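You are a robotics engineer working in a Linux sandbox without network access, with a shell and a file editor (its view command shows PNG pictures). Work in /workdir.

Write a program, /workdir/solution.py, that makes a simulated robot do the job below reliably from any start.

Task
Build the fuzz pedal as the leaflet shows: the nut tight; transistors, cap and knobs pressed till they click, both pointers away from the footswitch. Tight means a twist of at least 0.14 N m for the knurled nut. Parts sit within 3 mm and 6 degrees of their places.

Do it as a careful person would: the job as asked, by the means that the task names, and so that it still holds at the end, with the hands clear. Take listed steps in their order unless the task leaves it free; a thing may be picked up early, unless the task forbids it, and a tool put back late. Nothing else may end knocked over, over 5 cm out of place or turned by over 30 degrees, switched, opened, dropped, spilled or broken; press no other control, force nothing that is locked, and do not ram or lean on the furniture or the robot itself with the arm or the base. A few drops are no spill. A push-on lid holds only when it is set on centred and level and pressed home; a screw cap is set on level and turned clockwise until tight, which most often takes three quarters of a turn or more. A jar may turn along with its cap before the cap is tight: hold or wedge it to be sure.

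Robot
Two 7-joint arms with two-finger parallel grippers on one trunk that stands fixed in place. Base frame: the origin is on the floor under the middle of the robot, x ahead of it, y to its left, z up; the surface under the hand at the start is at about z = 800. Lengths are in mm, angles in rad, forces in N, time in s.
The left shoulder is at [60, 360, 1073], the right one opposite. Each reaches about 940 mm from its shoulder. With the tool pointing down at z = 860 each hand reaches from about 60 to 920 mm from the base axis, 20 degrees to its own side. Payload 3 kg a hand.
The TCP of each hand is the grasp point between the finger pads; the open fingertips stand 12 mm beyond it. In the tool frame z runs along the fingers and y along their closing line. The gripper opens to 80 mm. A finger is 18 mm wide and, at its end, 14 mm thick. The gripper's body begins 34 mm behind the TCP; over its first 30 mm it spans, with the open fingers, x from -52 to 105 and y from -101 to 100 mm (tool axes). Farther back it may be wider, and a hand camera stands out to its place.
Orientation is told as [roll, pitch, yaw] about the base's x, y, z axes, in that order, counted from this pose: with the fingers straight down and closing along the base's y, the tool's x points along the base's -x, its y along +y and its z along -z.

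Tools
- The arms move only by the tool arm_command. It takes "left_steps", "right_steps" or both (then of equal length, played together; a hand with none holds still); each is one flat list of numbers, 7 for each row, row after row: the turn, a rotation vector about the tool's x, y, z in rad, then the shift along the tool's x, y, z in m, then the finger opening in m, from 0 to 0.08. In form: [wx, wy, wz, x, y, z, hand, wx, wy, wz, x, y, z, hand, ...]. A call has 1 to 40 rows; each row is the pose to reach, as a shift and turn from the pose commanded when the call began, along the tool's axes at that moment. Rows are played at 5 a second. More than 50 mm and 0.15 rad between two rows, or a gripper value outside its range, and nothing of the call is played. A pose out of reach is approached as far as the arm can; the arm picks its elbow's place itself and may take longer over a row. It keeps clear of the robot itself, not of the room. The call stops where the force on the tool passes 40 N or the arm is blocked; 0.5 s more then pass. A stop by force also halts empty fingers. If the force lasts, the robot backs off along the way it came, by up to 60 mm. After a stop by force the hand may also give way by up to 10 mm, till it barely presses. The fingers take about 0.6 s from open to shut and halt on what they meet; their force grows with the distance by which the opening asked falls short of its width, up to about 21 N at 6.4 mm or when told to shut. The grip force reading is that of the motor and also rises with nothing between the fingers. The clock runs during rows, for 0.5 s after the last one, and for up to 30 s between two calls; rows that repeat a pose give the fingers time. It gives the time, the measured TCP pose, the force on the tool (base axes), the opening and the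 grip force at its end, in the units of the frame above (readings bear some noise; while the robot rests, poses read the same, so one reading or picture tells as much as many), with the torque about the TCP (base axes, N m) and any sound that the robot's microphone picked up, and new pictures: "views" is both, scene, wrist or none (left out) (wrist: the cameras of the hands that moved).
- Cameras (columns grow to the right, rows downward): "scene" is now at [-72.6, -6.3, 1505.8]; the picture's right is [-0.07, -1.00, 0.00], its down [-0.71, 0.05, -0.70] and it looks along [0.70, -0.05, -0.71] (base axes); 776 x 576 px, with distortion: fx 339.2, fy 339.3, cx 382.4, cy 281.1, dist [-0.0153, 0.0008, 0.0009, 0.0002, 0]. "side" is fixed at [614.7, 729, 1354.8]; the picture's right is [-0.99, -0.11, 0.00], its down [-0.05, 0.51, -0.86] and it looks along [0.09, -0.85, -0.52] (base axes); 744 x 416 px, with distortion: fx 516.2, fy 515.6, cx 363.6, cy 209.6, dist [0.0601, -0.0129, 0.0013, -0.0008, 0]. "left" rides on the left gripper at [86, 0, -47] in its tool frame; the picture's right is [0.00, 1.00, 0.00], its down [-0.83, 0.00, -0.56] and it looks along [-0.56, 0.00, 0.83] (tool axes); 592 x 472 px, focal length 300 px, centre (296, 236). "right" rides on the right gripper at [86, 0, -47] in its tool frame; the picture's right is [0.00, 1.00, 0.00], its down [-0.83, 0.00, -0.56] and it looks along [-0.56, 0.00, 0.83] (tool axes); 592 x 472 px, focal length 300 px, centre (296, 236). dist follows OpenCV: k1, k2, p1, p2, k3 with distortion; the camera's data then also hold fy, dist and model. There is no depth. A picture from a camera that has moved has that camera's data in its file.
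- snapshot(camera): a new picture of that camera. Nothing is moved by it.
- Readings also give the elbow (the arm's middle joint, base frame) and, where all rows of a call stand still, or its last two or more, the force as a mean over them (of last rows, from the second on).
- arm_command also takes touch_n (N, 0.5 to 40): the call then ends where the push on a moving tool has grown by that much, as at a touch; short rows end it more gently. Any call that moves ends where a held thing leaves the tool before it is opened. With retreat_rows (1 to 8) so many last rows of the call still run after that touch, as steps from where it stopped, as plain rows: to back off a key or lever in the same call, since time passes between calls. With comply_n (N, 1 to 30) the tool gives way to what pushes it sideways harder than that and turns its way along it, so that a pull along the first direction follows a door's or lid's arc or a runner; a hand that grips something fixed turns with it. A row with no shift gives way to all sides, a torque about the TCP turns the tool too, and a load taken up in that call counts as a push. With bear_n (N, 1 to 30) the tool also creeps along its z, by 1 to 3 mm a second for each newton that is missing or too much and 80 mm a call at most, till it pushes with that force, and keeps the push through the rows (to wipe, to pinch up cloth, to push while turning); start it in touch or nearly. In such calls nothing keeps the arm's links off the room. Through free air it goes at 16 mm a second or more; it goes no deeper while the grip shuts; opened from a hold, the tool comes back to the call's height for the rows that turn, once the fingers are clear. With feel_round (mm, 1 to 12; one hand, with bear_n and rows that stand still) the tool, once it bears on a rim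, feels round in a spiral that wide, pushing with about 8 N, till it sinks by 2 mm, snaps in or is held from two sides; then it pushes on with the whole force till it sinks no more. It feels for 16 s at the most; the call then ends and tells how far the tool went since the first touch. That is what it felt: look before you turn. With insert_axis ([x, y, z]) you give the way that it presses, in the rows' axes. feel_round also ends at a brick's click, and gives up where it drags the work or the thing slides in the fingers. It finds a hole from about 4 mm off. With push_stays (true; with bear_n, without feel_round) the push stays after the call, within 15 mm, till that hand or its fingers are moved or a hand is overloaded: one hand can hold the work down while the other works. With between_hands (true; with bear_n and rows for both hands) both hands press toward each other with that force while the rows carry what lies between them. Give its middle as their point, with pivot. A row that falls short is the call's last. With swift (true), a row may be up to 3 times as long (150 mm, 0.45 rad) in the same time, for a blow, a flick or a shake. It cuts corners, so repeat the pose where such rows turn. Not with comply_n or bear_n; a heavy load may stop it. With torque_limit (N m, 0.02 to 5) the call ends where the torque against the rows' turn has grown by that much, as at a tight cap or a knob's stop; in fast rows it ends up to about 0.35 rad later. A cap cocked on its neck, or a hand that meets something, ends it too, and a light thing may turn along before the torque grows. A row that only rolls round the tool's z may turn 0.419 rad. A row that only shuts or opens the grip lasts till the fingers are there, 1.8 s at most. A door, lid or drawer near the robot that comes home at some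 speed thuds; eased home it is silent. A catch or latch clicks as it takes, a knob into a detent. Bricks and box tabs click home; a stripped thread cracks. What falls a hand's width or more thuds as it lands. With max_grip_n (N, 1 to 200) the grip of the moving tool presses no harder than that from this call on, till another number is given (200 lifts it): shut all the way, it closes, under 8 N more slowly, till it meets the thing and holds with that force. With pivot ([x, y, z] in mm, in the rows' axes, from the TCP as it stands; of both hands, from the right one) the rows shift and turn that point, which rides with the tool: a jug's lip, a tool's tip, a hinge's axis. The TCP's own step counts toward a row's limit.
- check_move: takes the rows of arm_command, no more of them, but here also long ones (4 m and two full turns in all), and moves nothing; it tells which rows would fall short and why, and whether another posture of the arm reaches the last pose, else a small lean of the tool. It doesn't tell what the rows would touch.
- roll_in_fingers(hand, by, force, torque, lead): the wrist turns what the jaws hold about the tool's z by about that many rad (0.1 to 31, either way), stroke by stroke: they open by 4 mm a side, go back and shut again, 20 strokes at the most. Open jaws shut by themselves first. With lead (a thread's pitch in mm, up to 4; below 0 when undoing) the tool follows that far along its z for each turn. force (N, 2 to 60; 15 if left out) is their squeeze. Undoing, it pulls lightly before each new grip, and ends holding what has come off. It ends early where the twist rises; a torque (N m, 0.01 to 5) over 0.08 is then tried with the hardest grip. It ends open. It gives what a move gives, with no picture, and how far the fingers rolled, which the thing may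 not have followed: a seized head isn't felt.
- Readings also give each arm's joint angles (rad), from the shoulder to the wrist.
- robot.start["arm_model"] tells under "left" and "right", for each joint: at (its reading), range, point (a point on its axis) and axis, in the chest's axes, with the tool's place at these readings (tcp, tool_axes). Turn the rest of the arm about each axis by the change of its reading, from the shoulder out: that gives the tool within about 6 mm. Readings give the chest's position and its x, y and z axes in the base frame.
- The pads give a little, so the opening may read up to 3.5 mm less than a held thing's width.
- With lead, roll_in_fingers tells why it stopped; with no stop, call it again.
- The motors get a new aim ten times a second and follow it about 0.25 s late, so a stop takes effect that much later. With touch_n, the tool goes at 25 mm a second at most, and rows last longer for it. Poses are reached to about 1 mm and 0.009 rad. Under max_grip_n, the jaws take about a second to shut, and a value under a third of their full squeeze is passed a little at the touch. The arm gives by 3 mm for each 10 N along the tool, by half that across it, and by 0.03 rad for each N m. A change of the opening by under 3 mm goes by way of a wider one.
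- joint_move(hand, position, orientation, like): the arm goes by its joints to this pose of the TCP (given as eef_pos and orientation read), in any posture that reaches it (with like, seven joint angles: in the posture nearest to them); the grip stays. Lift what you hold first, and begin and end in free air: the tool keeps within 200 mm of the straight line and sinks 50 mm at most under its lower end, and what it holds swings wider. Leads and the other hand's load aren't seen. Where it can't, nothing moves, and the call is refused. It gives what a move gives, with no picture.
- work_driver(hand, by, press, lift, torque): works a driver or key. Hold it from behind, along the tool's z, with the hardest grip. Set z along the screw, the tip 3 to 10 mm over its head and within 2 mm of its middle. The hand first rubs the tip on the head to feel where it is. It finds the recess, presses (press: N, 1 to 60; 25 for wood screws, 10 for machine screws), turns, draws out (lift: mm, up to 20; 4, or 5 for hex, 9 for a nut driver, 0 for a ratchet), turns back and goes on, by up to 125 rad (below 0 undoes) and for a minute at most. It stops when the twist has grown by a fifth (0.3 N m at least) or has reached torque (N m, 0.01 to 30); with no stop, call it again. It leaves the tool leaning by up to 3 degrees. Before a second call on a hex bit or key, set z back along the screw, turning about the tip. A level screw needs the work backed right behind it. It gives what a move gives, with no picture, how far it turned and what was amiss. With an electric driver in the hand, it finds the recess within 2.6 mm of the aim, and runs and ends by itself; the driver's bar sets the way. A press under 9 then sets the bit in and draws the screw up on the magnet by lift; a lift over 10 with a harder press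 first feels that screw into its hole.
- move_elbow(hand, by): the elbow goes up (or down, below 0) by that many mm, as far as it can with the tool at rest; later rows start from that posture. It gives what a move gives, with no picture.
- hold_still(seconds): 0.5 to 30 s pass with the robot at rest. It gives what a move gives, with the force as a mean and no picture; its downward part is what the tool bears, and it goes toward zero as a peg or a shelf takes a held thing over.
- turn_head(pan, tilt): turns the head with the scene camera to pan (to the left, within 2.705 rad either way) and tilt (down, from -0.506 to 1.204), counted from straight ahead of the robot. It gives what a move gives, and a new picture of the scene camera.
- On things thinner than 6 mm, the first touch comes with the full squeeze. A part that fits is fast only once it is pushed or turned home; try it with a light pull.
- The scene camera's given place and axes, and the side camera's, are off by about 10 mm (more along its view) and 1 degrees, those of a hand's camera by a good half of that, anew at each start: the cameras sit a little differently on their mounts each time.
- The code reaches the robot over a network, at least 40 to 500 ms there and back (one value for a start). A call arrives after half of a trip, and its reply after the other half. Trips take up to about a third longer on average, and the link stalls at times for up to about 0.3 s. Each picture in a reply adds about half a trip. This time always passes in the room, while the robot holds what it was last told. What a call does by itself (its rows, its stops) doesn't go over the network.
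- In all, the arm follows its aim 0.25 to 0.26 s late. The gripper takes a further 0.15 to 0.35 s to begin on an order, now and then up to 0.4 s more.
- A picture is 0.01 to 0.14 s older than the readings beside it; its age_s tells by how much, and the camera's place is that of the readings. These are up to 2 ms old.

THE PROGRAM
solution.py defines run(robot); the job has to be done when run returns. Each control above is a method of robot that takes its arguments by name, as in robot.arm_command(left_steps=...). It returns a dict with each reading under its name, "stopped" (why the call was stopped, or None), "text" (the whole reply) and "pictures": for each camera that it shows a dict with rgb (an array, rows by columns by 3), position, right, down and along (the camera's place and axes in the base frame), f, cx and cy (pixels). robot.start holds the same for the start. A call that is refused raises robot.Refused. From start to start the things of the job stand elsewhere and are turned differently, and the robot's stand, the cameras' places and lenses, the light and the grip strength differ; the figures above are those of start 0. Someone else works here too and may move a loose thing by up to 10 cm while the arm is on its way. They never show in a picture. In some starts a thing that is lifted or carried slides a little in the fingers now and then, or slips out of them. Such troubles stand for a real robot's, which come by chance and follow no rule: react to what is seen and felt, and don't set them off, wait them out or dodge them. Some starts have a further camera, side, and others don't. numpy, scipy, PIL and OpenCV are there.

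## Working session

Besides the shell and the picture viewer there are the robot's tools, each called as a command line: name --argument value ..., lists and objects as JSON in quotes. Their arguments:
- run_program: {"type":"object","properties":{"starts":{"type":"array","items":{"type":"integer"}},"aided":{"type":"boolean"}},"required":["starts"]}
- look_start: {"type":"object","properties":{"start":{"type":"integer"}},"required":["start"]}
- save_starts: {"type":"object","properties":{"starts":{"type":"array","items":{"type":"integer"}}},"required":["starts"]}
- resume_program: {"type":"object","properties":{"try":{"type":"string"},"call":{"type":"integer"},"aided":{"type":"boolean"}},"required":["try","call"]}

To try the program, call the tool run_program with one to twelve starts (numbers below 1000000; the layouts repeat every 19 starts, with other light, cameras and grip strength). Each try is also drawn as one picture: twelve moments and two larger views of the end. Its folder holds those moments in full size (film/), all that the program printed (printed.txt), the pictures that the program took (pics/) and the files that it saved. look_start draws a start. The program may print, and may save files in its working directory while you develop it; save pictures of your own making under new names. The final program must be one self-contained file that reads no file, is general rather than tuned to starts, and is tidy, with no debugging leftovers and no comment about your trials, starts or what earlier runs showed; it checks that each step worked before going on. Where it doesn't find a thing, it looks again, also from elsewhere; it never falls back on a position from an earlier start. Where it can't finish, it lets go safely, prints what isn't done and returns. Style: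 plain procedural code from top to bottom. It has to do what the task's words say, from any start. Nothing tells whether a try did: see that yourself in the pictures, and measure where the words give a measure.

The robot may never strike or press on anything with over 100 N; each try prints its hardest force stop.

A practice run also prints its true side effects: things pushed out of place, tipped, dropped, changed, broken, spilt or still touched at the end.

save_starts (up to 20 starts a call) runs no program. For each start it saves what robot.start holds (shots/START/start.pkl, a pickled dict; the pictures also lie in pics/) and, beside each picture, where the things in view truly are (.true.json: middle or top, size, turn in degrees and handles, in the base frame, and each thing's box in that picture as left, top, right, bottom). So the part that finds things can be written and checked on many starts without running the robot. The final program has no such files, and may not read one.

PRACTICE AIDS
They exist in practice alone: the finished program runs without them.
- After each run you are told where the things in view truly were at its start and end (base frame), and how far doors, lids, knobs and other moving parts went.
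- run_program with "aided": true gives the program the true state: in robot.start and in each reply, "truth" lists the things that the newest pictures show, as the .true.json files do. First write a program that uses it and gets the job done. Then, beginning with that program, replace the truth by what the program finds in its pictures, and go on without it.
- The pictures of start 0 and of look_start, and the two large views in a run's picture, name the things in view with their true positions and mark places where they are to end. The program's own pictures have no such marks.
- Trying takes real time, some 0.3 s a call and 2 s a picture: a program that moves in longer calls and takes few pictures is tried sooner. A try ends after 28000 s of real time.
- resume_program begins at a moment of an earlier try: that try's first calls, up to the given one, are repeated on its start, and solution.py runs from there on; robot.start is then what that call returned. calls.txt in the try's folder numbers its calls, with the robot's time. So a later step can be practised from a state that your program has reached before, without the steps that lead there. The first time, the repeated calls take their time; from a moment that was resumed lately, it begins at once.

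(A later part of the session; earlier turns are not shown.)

```bash
cd /workdir; ls; ls src dev; wc -l src/*; cat src/10_arm.py
```

```text
dev
pics
runs
shots
solution.py
src
start0
dev:
all.png
ba.py
cache
lib0.py
list.py
m.png
m1.png
m2.png
main_data.py
main_x.py
meas.py
mk.sh
mont.py
off.py
t_cal.py
t_cl.py
t_close.py
t_col.py
t_dep.py
t_dims.py
t_find.py
t_fit.py
t_ik.py
t_map.py
t_show.py
t_spot.py
t_v.py

src:
10_arm.py
20_space.py
30_survey.py
40_models.py
50_fit.py
60_find.py
  194 src/10_arm.py
  158 src/20_space.py
  143 src/30_survey.py
   96 src/40_models.py
  145 src/50_fit.py
  158 src/60_find.py
  894 total
"""Builds the fuzz pedal of the leaflet. Lengths are in mm, poses are 4 x 4 matrices in the base frame."""
import itertools

import cv2
import numpy as np
from scipy import ndimage
from scipy.optimize import least_squares
from scipy.spatial import ConvexHull
from scipy.spatial.transform import Rotation

HANDS = ('left', 'right')
SIDE = {'left': 1.0, 'right': -1.0}
UP = np.array([0.0, 0.0, 1.0])
TABLE_Z = 800.0
MAT_Z = 812.0

state = {}


# ---------------------------------------------------------------- geometry

def unit(v):
    return v / np.maximum(np.linalg.norm(v, axis=-1, keepdims=True), 1e-9)


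def pose_of(position=(0, 0, 0), turn=(0, 0, 0)):
    """Pose from a position and a rotation vector; either may be a list of them."""
    position, turn = np.broadcast_arrays(np.asarray(position, float), np.asarray(turn, float))
    pose = np.tile(np.eye(4), position.shape[:-1] + (1, 1))
    pose[..., :3, :3] = Rotation.from_rotvec(turn.reshape(-1, 3).copy()).as_matrix().reshape(position.shape + (3,))
    pose[..., :3, 3] = position
    return pose


def spin(angle):
    return pose_of(turn=np.multiply.outer(angle, UP))


def pitch(angle):
    return pose_of(turn=np.multiply.outer(angle, [0.0, 1.0, 0.0]))


def raised(pose, height):
    return pose_of(np.multiply.outer(height, UP)) @ pose


def inverse(pose):
    return np.linalg.inv(pose)


def apply(pose, points):
    return np.asarray(points, float) @ np.swapaxes(pose[..., :3, :3], -1, -2) + pose[..., None, :3, 3]


def turn_of(pose):
    return Rotation.from_matrix(pose[..., :3, :3]).as_rotvec()


def heading(vector):
    return np.arctan2(vector[..., 1], vector[..., 0])


def angle_between(a, b):
    return np.arccos(np.clip(np.sum(unit(a) * unit(b), -1), -1, 1))


def wrapped(angle):
    return (angle + np.pi) % (2 * np.pi) - np.pi


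def box_points(xs, ys, zs, step):
    """Points on the faces of a box."""
    axes = [np.linspace(a, b, int(np.ceil(abs(b - a) / step)) + 1) for a, b in (xs, ys, zs)]
    points = np.stack(np.meshgrid(*axes), -1).reshape(-1, 3)
    return points[((points == points.min(0)) | (points == points.max(0))).any(1)]


def ring_points(radius, z, count):
    angles = np.arange(count) * 2 * np.pi / count
    return np.c_[radius * np.cos(angles), radius * np.sin(angles), np.full(count, z)]


# ---------------------------------------------------------------- the arms

DOWN = pitch(np.pi)
CAMERA_TILT = 0.5973
CAMERA_MOUNT = pose_of((86, 0, -47)) @ pitch(-CAMERA_TILT) @ spin(np.pi / 2)
REST_JOINTS = np.array([0.0, 0.2, 0.0, 1.8, 0.0, 1.1, -0.785])
TIP = 12.5


def take_reading(reply):
    state['reading'].update(reply)
    state['sounds'] += [line[6:].strip() for line in reply['text'].split('\n') if line.startswith('heard:')]
    return reply


def tool_pose(hand):
    reading = state['reading']
    turn = Rotation.from_euler('xyz', reading[hand + '_orientation']).as_rotvec()
    return pose_of(reading[hand + '_eef_pos'], turn) @ DOWN


def joints(hand):
    return np.array(state['reading'][hand + '_joint angles'], float)


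def width(hand):
    return state['reading'][hand + '_gripper_width']


def forward(hand, angles):
    """Tool poses, joint axes and joint points for rows of joint angles."""
    arm = state['arms'][hand]
    moved = np.tile(state['chest'], (len(angles), 1, 1))
    axes, points = [], []
    for i in range(7):
        axis, point = unit(np.array(arm['axis'][i])), np.array(arm['point'][i])
        axes.append(moved[:, :3, :3] @ axis)
        points.append(apply(moved, [point])[:, 0])
        turned = pose_of(point, np.outer(angles[:, i] - arm['at'][i], axis))
        moved = moved @ turned @ pose_of(-point)
    tool = pose_of(arm['tcp'], Rotation.from_matrix(np.transpose(arm['tool_axes'])).as_rotvec())
    return moved @ tool, np.stack(axes, 1), np.stack(points, 1)


def solve_joints(hand, poses):
    """Joint angles for tool poses, and whether each is reached well inside the joint ranges."""
    low, high = np.transpose(state['arms'][hand]['range'])
    angles = np.tile(REST_JOINTS, (len(poses), 1))
    for step in range(22):
        tools, axes, points = forward(hand, angles)
        error = np.c_[(poses[:, :3, 3] - tools[:, :3, 3]) / 400, turn_of(poses @ inverse(tools))]
        if step == 0:
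            angles[:, 6] += np.sum(error[:, 3:] * axes[:, 6], 1)
            continue
        rates = np.concatenate([np.cross(axes, tools[:, None, :3, 3] - points) / 400, axes], 2)
        jacobian = np.swapaxes(rates, 1, 2)
        pull = (REST_JOINTS - angles) * [0.3, 0, 0.3, 0, 0.1, 0, 0] * (step < 16)
        wanted = error[..., None] - jacobian @ pull[..., None]
        change = pull + (rates @ np.linalg.solve(jacobian @ rates + 0.002 * np.eye(6), wanted))[..., 0]
        angles += change / np.maximum(1, np.abs(change).max(1, keepdims=True) / 0.5)
        angles[:, 3] = np.maximum(angles[:, 3], 0.55)
    angles[:, 6] = REST_JOINTS[6] + wrapped(angles[:, 6] - REST_JOINTS[6])
    inside = ((angles > low + 0.12) & (angles < high - 0.12)).all(1) & (angles[:, 3] > 0.72)
    return angles, inside & (np.abs(error).max(1) < 0.004)


def line(start, goal, step=45.0, turn_step=0.13):
    """Poses along the straight line from start (left out) to goal."""
    shift, turn = goal[:3, 3] - start[:3, 3], turn_of(goal @ inverse(start))
    count = int(max(1, np.ceil(np.linalg.norm(shift) / step), np.ceil(np.linalg.norm(turn) / turn_step)))
    share = np.arange(1, count + 1)[:, None] / count
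    return list(pose_of(start[:3, 3] + share * shift, share * turn) @ pose_of(turn=turn_of(start)))


def follow(robot, hand, poses, opening=None, **options):
    """Plays the poses as rows. Returns why the arm stopped early, or None."""
    if opening is not None:
        state['opening'][hand] = float(np.clip(opening, 0, 80))
    origin = tool_pose(hand)
    for first in range(0, len(poses), 40):
        batch = np.array(poses[first:first + 40])
        steps = inverse(origin) @ batch
        rows = np.c_[turn_of(steps), steps[:, :3, 3] / 1000, np.full(len(steps), state['opening'][hand] / 1000)]
        reply = take_reading(robot.arm_command(**{hand + '_steps': rows.ravel().tolist()}, **options))
        if reply['stopped']:
            return reply['stopped']
        origin = batch[-1]
    return None


def move(robot, hand, goal, step=45.0, opening=None, **options):
    return follow(robot, hand, line(tool_pose(hand), goal, step), opening, **options)


def set_opening(robot, hand, opening, **options):
    follow(robot, hand, [tool_pose(hand)], opening, **options)


def miss(hand, goal):
    """How far the tool is from a pose, with a turn counted at 50 mm from the TCP."""
    offset = inverse(goal) @ tool_pose(hand)
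    return np.linalg.norm(offset[:3, 3]) + 50 * np.linalg.norm(turn_of(offset))


def start_state(robot):
    start = robot.start
    chest = pose_of(start['chest position'], Rotation.from_matrix(np.transpose(start['chest axes'])).as_rotvec())
    state.clear()
    state.update(arms=start['arm_model'], chest=chest, reading={}, sounds=[], held={}, parts={}, fitted=[],
                 clutter=np.zeros(MAP_SIZE, np.float32), tint={hand: MAT_TINT for hand in HANDS},
                 opening={hand: 80.0 for hand in HANDS}, correction={hand: np.eye(4) for hand in HANDS})
    take_reading(start)
```

```bash
cd /workdir; cat src/20_space.py src/30_survey.py
```

```text
# ---------------------------------------------------------------- free space

MAP_CORNER = np.array([250.0, -750.0])
MAP_SIZE = (900, 1500)
HIGH_Z = 1080.0
PARKED = {hand: pose_of((340, 440 * SIDE[hand], 1150)) @ DOWN for hand in HANDS}
BODY_POINTS = np.vstack([
    box_points((-18, 18), (-104, 104), (-60, -34), 12), box_points((-23, 23), (-104, 104), (-110, -70), 20),
    box_points((-52, -27), (-18, 18), (-81, -44), 12), box_points((75, 110), (-14, 14), (-82, -48), 12),
    box_points((30, 75), (-14, 14), (-100, -80), 15), box_points((-95, -45), (-25, 25), (-160, -115), 17)]
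    + [ring_points(48, z, 16) for z in (-110, -140, -170, -200)])
BALL_POINTS = np.vstack([ring_points(1, 0, 16), ring_points(0.8, -0.6, 12), ring_points(0.4, -0.92, 6)])


def disc(radius):
    return cv2.getStructuringElement(cv2.MORPH_ELLIPSE, (2 * radius + 1, 2 * radius + 1))


def cells(points):
    index = np.clip((points[..., :2] - MAP_CORNER + 0.5).astype(int), 0, np.subtract(MAP_SIZE, 1))
    return index[..., 0], index[..., 1]


def set_heights(heights):
    """Keeps a map of what stands on the bench, widened a little for the fingers and more for the hand."""
    heights = heights.astype(np.float32)
    state['near'] = cv2.dilate(heights, disc(2))
    state['wide'] = cv2.dilate(heights, disc(9)) + 3


def finger_points(shut, opened):
    """The room that the fingers take between two openings."""
    finger = np.vstack([box_points((-9, 9), (shut / 2 + 1, opened / 2 + 14.5), (-4.5, TIP), 3.5),
                        box_points((-10.5, 10.5), (shut / 2 + 7, opened / 2 + 26), (-34, -4.5), 5.5)])
    return np.vstack([finger, finger * [1, -1, 1]])


def room_under(points, heights):
    return (points[..., 2] - heights[cells(points)]).min(-1)


def hand_room(poses, shut, opened):
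    """Free height under the gripper in each pose; below zero it would touch."""
    return np.minimum(room_under(apply(poses, finger_points(shut, opened)), state['near']),
                      room_under(apply(poses, BODY_POINTS), state['wide']))


def arm_room(hand, angles):
    """Free height under the wrist and forearm for rows of joint angles."""
    points = forward(hand, angles)[2]
    wrist, elbow = points[:, 5], points[:, 3]
    middles = np.stack([points[:, 6] * 0.1 + (wrist + points[:, 6]) * 0.45]
                       + [wrist + share * (elbow - wrist) for share in (0, 0.15, 0.3, 0.5, 0.7)], 1)
    return room_under((middles[:, :, None] + 72 * BALL_POINTS).reshape(len(angles), -1, 3), state['wide'])


def usable(hand, poses):
    """Joint angles for the poses, and whether the arm reaches each without touching anything."""
    angles, reached = solve_joints(hand, poses)
    return angles, reached & (arm_room(hand, angles) > 0)


def travel(robot, hand, goal, opening=None):
    """Goes up, over everything in the way, and down to the goal. Tells whether the hand got there."""
    other = HANDS[hand == 'left']
    if goal is not PARKED[hand] and not state['held'].get(other) and miss(other, PARKED[other]) > 40:
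        travel(robot, other, PARKED[other])
    here = tool_pose(hand)
    margin = 45 if state['held'].get(hand) else 18
    routes = []
    for level in np.arange(min(here[2, 3], goal[2, 3]), max(here[2, 3], goal[2, 3], HIGH_Z + 90) + 1, 30.0):
        ends = np.array([raised(pose, max(level - pose[2, 3], 0)) for pose in (here, goal)])
        angles, reached = solve_joints(hand, ends)
        angles[0, 6] = joints(hand)[6] + wrapped(angles[0, 6] - joints(hand)[6])
        count = int(np.abs(angles[1] - angles[0]).sum() / 0.04) + 2
        between = np.linspace(angles[0], angles[1], count)
        poses = forward(hand, between)[0]
        room = min(hand_room(poses, 0, 80).min() - margin, arm_room(hand, between).min())
        routes.append((room, ends, poses, angles[1]))
        if room > 0:
            break
    _, ends, poses, posture = max(routes, key=lambda route: route[0])
    rows = line(here, ends[0]) if ends[0, 2, 3] > here[2, 3] + 1 else [here]
    for pose, after in zip(poses[1:-1], list(poses[2:-1]) + [ends[1]]):
        if len(line(rows[-1], after)) > 1:
            rows += line(rows[-1], pose)
    rows += line(rows[-1], ends[1]) + (line(ends[1], goal) if ends[1, 2, 3] > goal[2, 3] + 1 else [])
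    stopped = follow(robot, hand, rows + [goal], opening)
    if not stopped and miss(hand, goal) > 3:
        move(robot, hand, goal)
    return miss(hand, goal) < 4


def viewing_pose(target, distance, yaw, slant):
    """Tool poses whose camera looks at the target along the heading yaw, slant away from straight down."""
    camera = pose_of(target) @ spin(yaw) @ pitch(-np.asarray(slant)) @ DOWN @ spin(np.pi / 2)
    return camera @ pose_of(np.multiply.outer(distance, -UP)) @ inverse(CAMERA_MOUNT)


def photo(robot, hand):
    picture = take_reading(robot.snapshot(camera=hand))['pictures'][hand]
    axes = Rotation.from_matrix(np.c_[picture['right'], picture['down'], picture['along']])
    lens = np.array([[picture['f'], 0, picture['cx'] - 0.5], [0, picture['f'], picture['cy'] - 0.5], [0, 0, 1]])
    fingers = [tool_pose(each) @ spin(turn) @ pose_of((0, width(each) / 2, 0)) for each in HANDS for turn in (0, np.pi)]
    return {'rgb': np.ascontiguousarray(picture['rgb']), 'hand': hand, 'lens': lens, 'opening': width(hand),
            'given': pose_of(picture['position'], axes.as_rotvec()), 'fingers': fingers}


def stereo_pair(robot, hand, middles, distances):
    """Two pictures taken side by side, from the first of these viewpoints that the arm can use."""
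    poses = np.array([middles @ pose_of(np.outer(np.minimum(distances, 240) * share, (0, 1, 0))) for share in (-0.11, 0.11)])
    for first in range(0, len(middles), 30):
        flat = poses[:, first:first + 30].reshape(-1, 4, 4)
        good = (usable(hand, flat)[1] & (hand_room(flat, 0, 80) > 12)).reshape(2, -1).all(0)
        if good.any():
            chosen = first + np.argmax(good)
            pair = [dict(photo(robot, hand), nearest=0.55 * min(distances[chosen], 245))
                    for pose in poses[:, chosen] if travel(robot, hand, pose, 80)]
            return [pair] if len(pair) == 2 else []
    return []


def overview(robot):
    """Stereo pairs of the bench from above all that may stand on it."""
    set_heights(np.full(MAP_SIZE, HIGH_Z - 12))
    for hand in HANDS:
        here = tool_pose(hand)
        move(robot, hand, raised(here, max(HIGH_Z + 50 - here[2, 3], 1)))
    yaws, slants = np.array(list(itertools.product((0, -0.3, 0.3, -0.6, 0.6, -1, 1), (0, 0.15, 0.3)))).T
    pairs = []
    for hand in HANDS:
        for y, yaw, slant in ((260, 0.7, 0.55), (40, -1.0, 0.3), (120, -2.6, 0.05)):
            distances = (HIGH_Z + 130 - MAT_Z) / np.cos(slant + slants)
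            middles = viewing_pose((700, SIDE[hand] * y, MAT_Z), distances, SIDE[hand] * yaw + yaws, slant + slants)
            pairs += stereo_pair(robot, hand, middles, distances)
    return pairs


def look(robot, target, distance, count=2, hands=None):
    """Stereo pairs of a point from different sides, with as little as possible in the line of sight."""
    yaws, slants, distances = np.array(list(itertools.product(
        np.arange(20) * np.pi / 10, (0.15, 0.4, 0.62, 0.85), distance * np.array([1, 1.2, 1.5])))).T
    middles = viewing_pose(target, distances, yaws, slants)
    rays = unit((middles @ CAMERA_MOUNT)[:, :3, 3] - target)
    sight = target + ring_points(6, 0, 4)[:, None] + rays[:, None, None] * np.arange(4.0, distance, 4)[:, None]
    cost = 2 * (sight[..., 2] < state['near'][cells(sight)]).any(2).mean(1) + 2 * distances / distance + np.abs(slants - 0.55)
    pairs = []
    for hand in hands or sorted(HANDS, key=lambda hand: -SIDE[hand] * target[1]):
        for _ in range(count - len(pairs)):
            order = np.argsort(cost + 0.08 * np.linalg.norm(turn_of(middles @ inverse(tool_pose(hand))), axis=1))
            taken = stereo_pair(robot, hand, middles[order], distances[order])
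            for first, second in taken:
                used = (first['given'][:3, 3] + second['given'][:3, 3]) / 2 - target
                cost = cost + 2 * np.maximum(0.9 - angle_between(rays, used), 0)
            pairs += taken
    return pairs


# ---------------------------------------------------------------- cameras and the bench

def camera(view):
    return view['given'] @ state['correction'][view['hand']]


def project(view, points):
    local = apply(inverse(camera(view)), points)
    return (local / np.maximum(local[..., 2:], 1.0) @ view['lens'].T)[..., :2]


def open_pixels(view):
    """Mask of the pixels that the hand's own fingers leave free."""
    mask = np.full(view['rgb'].shape[:2], 255, np.uint8)
    half = view['opening'] / 2
    boxes = (((-9, 9), (half, half + 15), (-5.5, TIP)), ((-11, 11), (half + 6, half + 28), (-45, -4.5)))
    for box, mirror in itertools.product(boxes, (1, -1)):
        corners = apply(view['given'] @ inverse(CAMERA_MOUNT), box_points(*box, 99) * [1, mirror, 1])
        cv2.fillConvexPoly(mask, cv2.convexHull(project(view, corners).round().astype(np.int32)), 0)
    return cv2.erode(mask, disc(2), borderValue=0)


def flatten(view, image, plane, size, step):
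    """The image as it lies on a plane: rows run along the plane's x, columns along its y."""
    local = inverse(camera(view)) @ plane
    warp = view['lens'] @ np.c_[local[:3, 1] * step, local[:3, 0] * step, local[:3, 3]]
    return cv2.warpPerspective(image, warp, size[::-1], flags=cv2.WARP_INVERSE_MAP | cv2.INTER_LINEAR)


def calibrate(views):
    """Finds how each camera sits on its mount, from features that several pictures share."""
    plane, step = pose_of((450, -480, MAT_Z)), 0.9
    sift = cv2.SIFT_create(nfeatures=900, contrastThreshold=0.02)
    for view in views:
        if 'features' not in view:
            grey = flatten(view, cv2.cvtColor(view['rgb'], cv2.COLOR_RGB2GRAY), plane, (680, 1070), step)
            mask = cv2.erode(flatten(view, open_pixels(view), plane, (680, 1070), step), disc(8))
            spots, words = sift.detectAndCompute(grey, mask)
            places = apply(plane, np.reshape([(s.pt[1] - 0.25, s.pt[0] - 0.25, 0) for s in spots], (-1, 3)) * step)
            view['features'] = places, unit(apply(inverse(camera(view)), places)), words
    matches = []
    for (i, first), (j, second) in itertools.combinations(enumerate(views), 2):
        (places, rays, words), (places2, rays2, words2) = first['features'], second['features']
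        if min(len(places), len(places2)) > 10:
            matches += [(i, j, *rays[a.queryIdx], *rays2[a.trainIdx]) for a, b in cv2.BFMatcher().knnMatch(words, words2, k=2)
                        if a.distance < 0.7 * b.distance and np.linalg.norm(places[a.queryIdx] - places2[a.trainIdx]) < 60]
    matches = np.reshape(matches, (-1, 8))
    i, j = matches[:, :2].astype(int).T
    given = np.array([view['given'] for view in views])
    which = [HANDS.index(view['hand']) for view in views]

    def corrections(x):
        return pose_of(x.reshape(2, 6)[:, :3], x.reshape(2, 6)[:, 3:] / 500)

    def residuals(x):
        cameras = given @ corrections(x)[which]
        a = (cameras[i, :3, :3] @ matches[:, 2:5, None])[..., 0]
        b = (cameras[j, :3, :3] @ matches[:, 5:8, None])[..., 0]
        base = cameras[j, :3, 3] - cameras[i, :3, 3]
        scale = np.sqrt(np.sum(np.cross(base, a) ** 2 + np.cross(base, b) ** 2, 1)) + 1e-6
        return np.r_[300 * np.sum(np.cross(a, b) * base, 1) / scale, 0.03 * x]

    x = np.zeros(12)
    for spread in (4, 1, 0.3):
        x = least_squares(residuals, x, loss='cauchy', f_scale=spread, max_nfev=15).x
    state['correction'] = dict(zip(HANDS, corrections(x)))


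def depth_points(pair):
    """Points on the surfaces that both pictures of a stereo pair show."""
    first, second = (camera(view) for view in pair)
    across = second[:3, 3] - first[:3, 3]
    baseline = np.linalg.norm(across)
    down = unit(np.cross(first[:3, 2], across))
    axes = pose_of(first[:3, 3], Rotation.from_matrix(np.c_[across / baseline, down, np.cross(across / baseline, down)]).as_rotvec())
    lens, (rows, columns), reach = pair[0]['lens'], pair[0]['rgb'].shape[:2], 128
    images, masks = [], []
    for view in pair:
        warp = view['lens'] @ camera(view)[:3, :3].T @ axes[:3, :3] @ inverse(lens) @ [[1, 0, -reach], [0, 1, 0], [0, 0, 1]]
        flags = cv2.WARP_INVERSE_MAP | cv2.INTER_LINEAR
        image = np.log(cv2.GaussianBlur(view['rgb'].astype(np.float32), (0, 0), 0.7) + 12)
        images.append(cv2.warpPerspective(np.clip((image - 2.5) * 82, 0, 255).astype(np.uint8), warp, (columns + reach, rows), flags=flags))
        masks.append(cv2.warpPerspective(cv2.erode(open_pixels(view), disc(5)), warp, (columns + reach, rows), flags=flags) > 250)
    matcher = cv2.StereoSGBM_create(0, reach, 5, P1=600, P2=4000, disp12MaxDiff=1, uniquenessRatio=12, speckleWindowSize=120,
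                                    speckleRange=1, mode=cv2.STEREO_SGBM_MODE_HH)
    shift = matcher.compute(*images) / 16
    v, u = np.nonzero((shift > 4) & masks[0])
    seen = masks[1][v, np.maximum(u - shift[v, u].astype(int), 0)]
    v, u = v[seen], u[seen]
    rays = np.c_[u - reach, v, np.ones(len(u))] @ inverse(lens).T
    return apply(axes, rays * (lens[0, 0] * baseline / shift[v, u])[:, None])


def sensed_layer(pair):
    """Height map of one stereo pair in cells of 2 mm, a little low where it is unsure; 0 where it shows nothing."""
    if 'layer' not in pair[0]:
        points, eye = depth_points(pair), camera(pair[0])[:3, 3]
        distance = np.linalg.norm(points - eye, axis=1)
        layer = np.zeros(np.floor_divide(MAP_SIZE, 2), np.float32)
        lowered = np.where(distance > pair[0]['nearest'], points[:, 2] - (distance / 190) ** 2, 0)
        np.maximum.at(layer, tuple(index // 2 for index in cells(points)), lowered)
        pair[0]['layer'] = cv2.morphologyEx(layer, cv2.MORPH_CLOSE, disc(1))
    return pair[0]['layer']


def modelled_heights(names):
    heights = np.full(MAP_SIZE, TABLE_Z, np.float32)
    for name in names:
        model, pose = shape_of(name), state['parts'][name]
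        rows, columns = cells(apply(pose, model['corners']))
        index = np.mgrid[rows.min():rows.max() + 1, columns.min():columns.max() + 1].reshape(2, -1)
        starts = np.c_[index.T + MAP_CORNER, np.full(index.shape[1], TABLE_Z + 200)]
        tops = TABLE_Z + 200 * (1 - first_hit(model, pose, starts, starts - 200 * UP))
        heights[tuple(index)] = np.maximum(heights[tuple(index)], tops)
    return heights


def update_heights(without=None):
    """Renews the map from the known parts and the clutter."""
    names = [name for name in state['parts'] if name != without]
    set_heights(np.maximum(modelled_heights(names), state['clutter']))


def note_clutter(pairs, around=None):
    """Maps what the stereo pairs show and the known parts don't explain, everywhere or around one point.

    A height counts where two pairs agree or one shows a broad patch."""
    ranked = np.sort([sensed_layer(pair) for pair in pairs], 0)
    broad = cv2.morphologyEx(ranked[-1], cv2.MORPH_OPEN, disc(5))
    heights = cv2.medianBlur(np.maximum(ranked[-2], np.where(broad > 870, broad, 0)), 3)
    heights[[0, -1]] = heights[:, [0, -1]] = 0
    closed = cv2.morphologyEx(heights, cv2.MORPH_CLOSE, disc(12))
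    heights = np.kron(np.where((closed > 880) & (heights == 0), closed, heights), np.ones((2, 2), np.float32))
    explained = cv2.dilate(modelled_heights(state['parts']), disc(5)) + 3.5
    renewed = np.ones(MAP_SIZE, bool)
    if around is not None:
        distance = np.linalg.norm(np.moveaxis(np.indices(MAP_SIZE), 0, 2) + MAP_CORNER - around[:2], axis=2)
        renewed = (distance < 60) & (heights > 0) & (state['clutter'] < 880)
    state['clutter'] = np.where(renewed, heights, state['clutter'])
    state['clutter'][state['clutter'] < explained] = 0
    update_heights()
```

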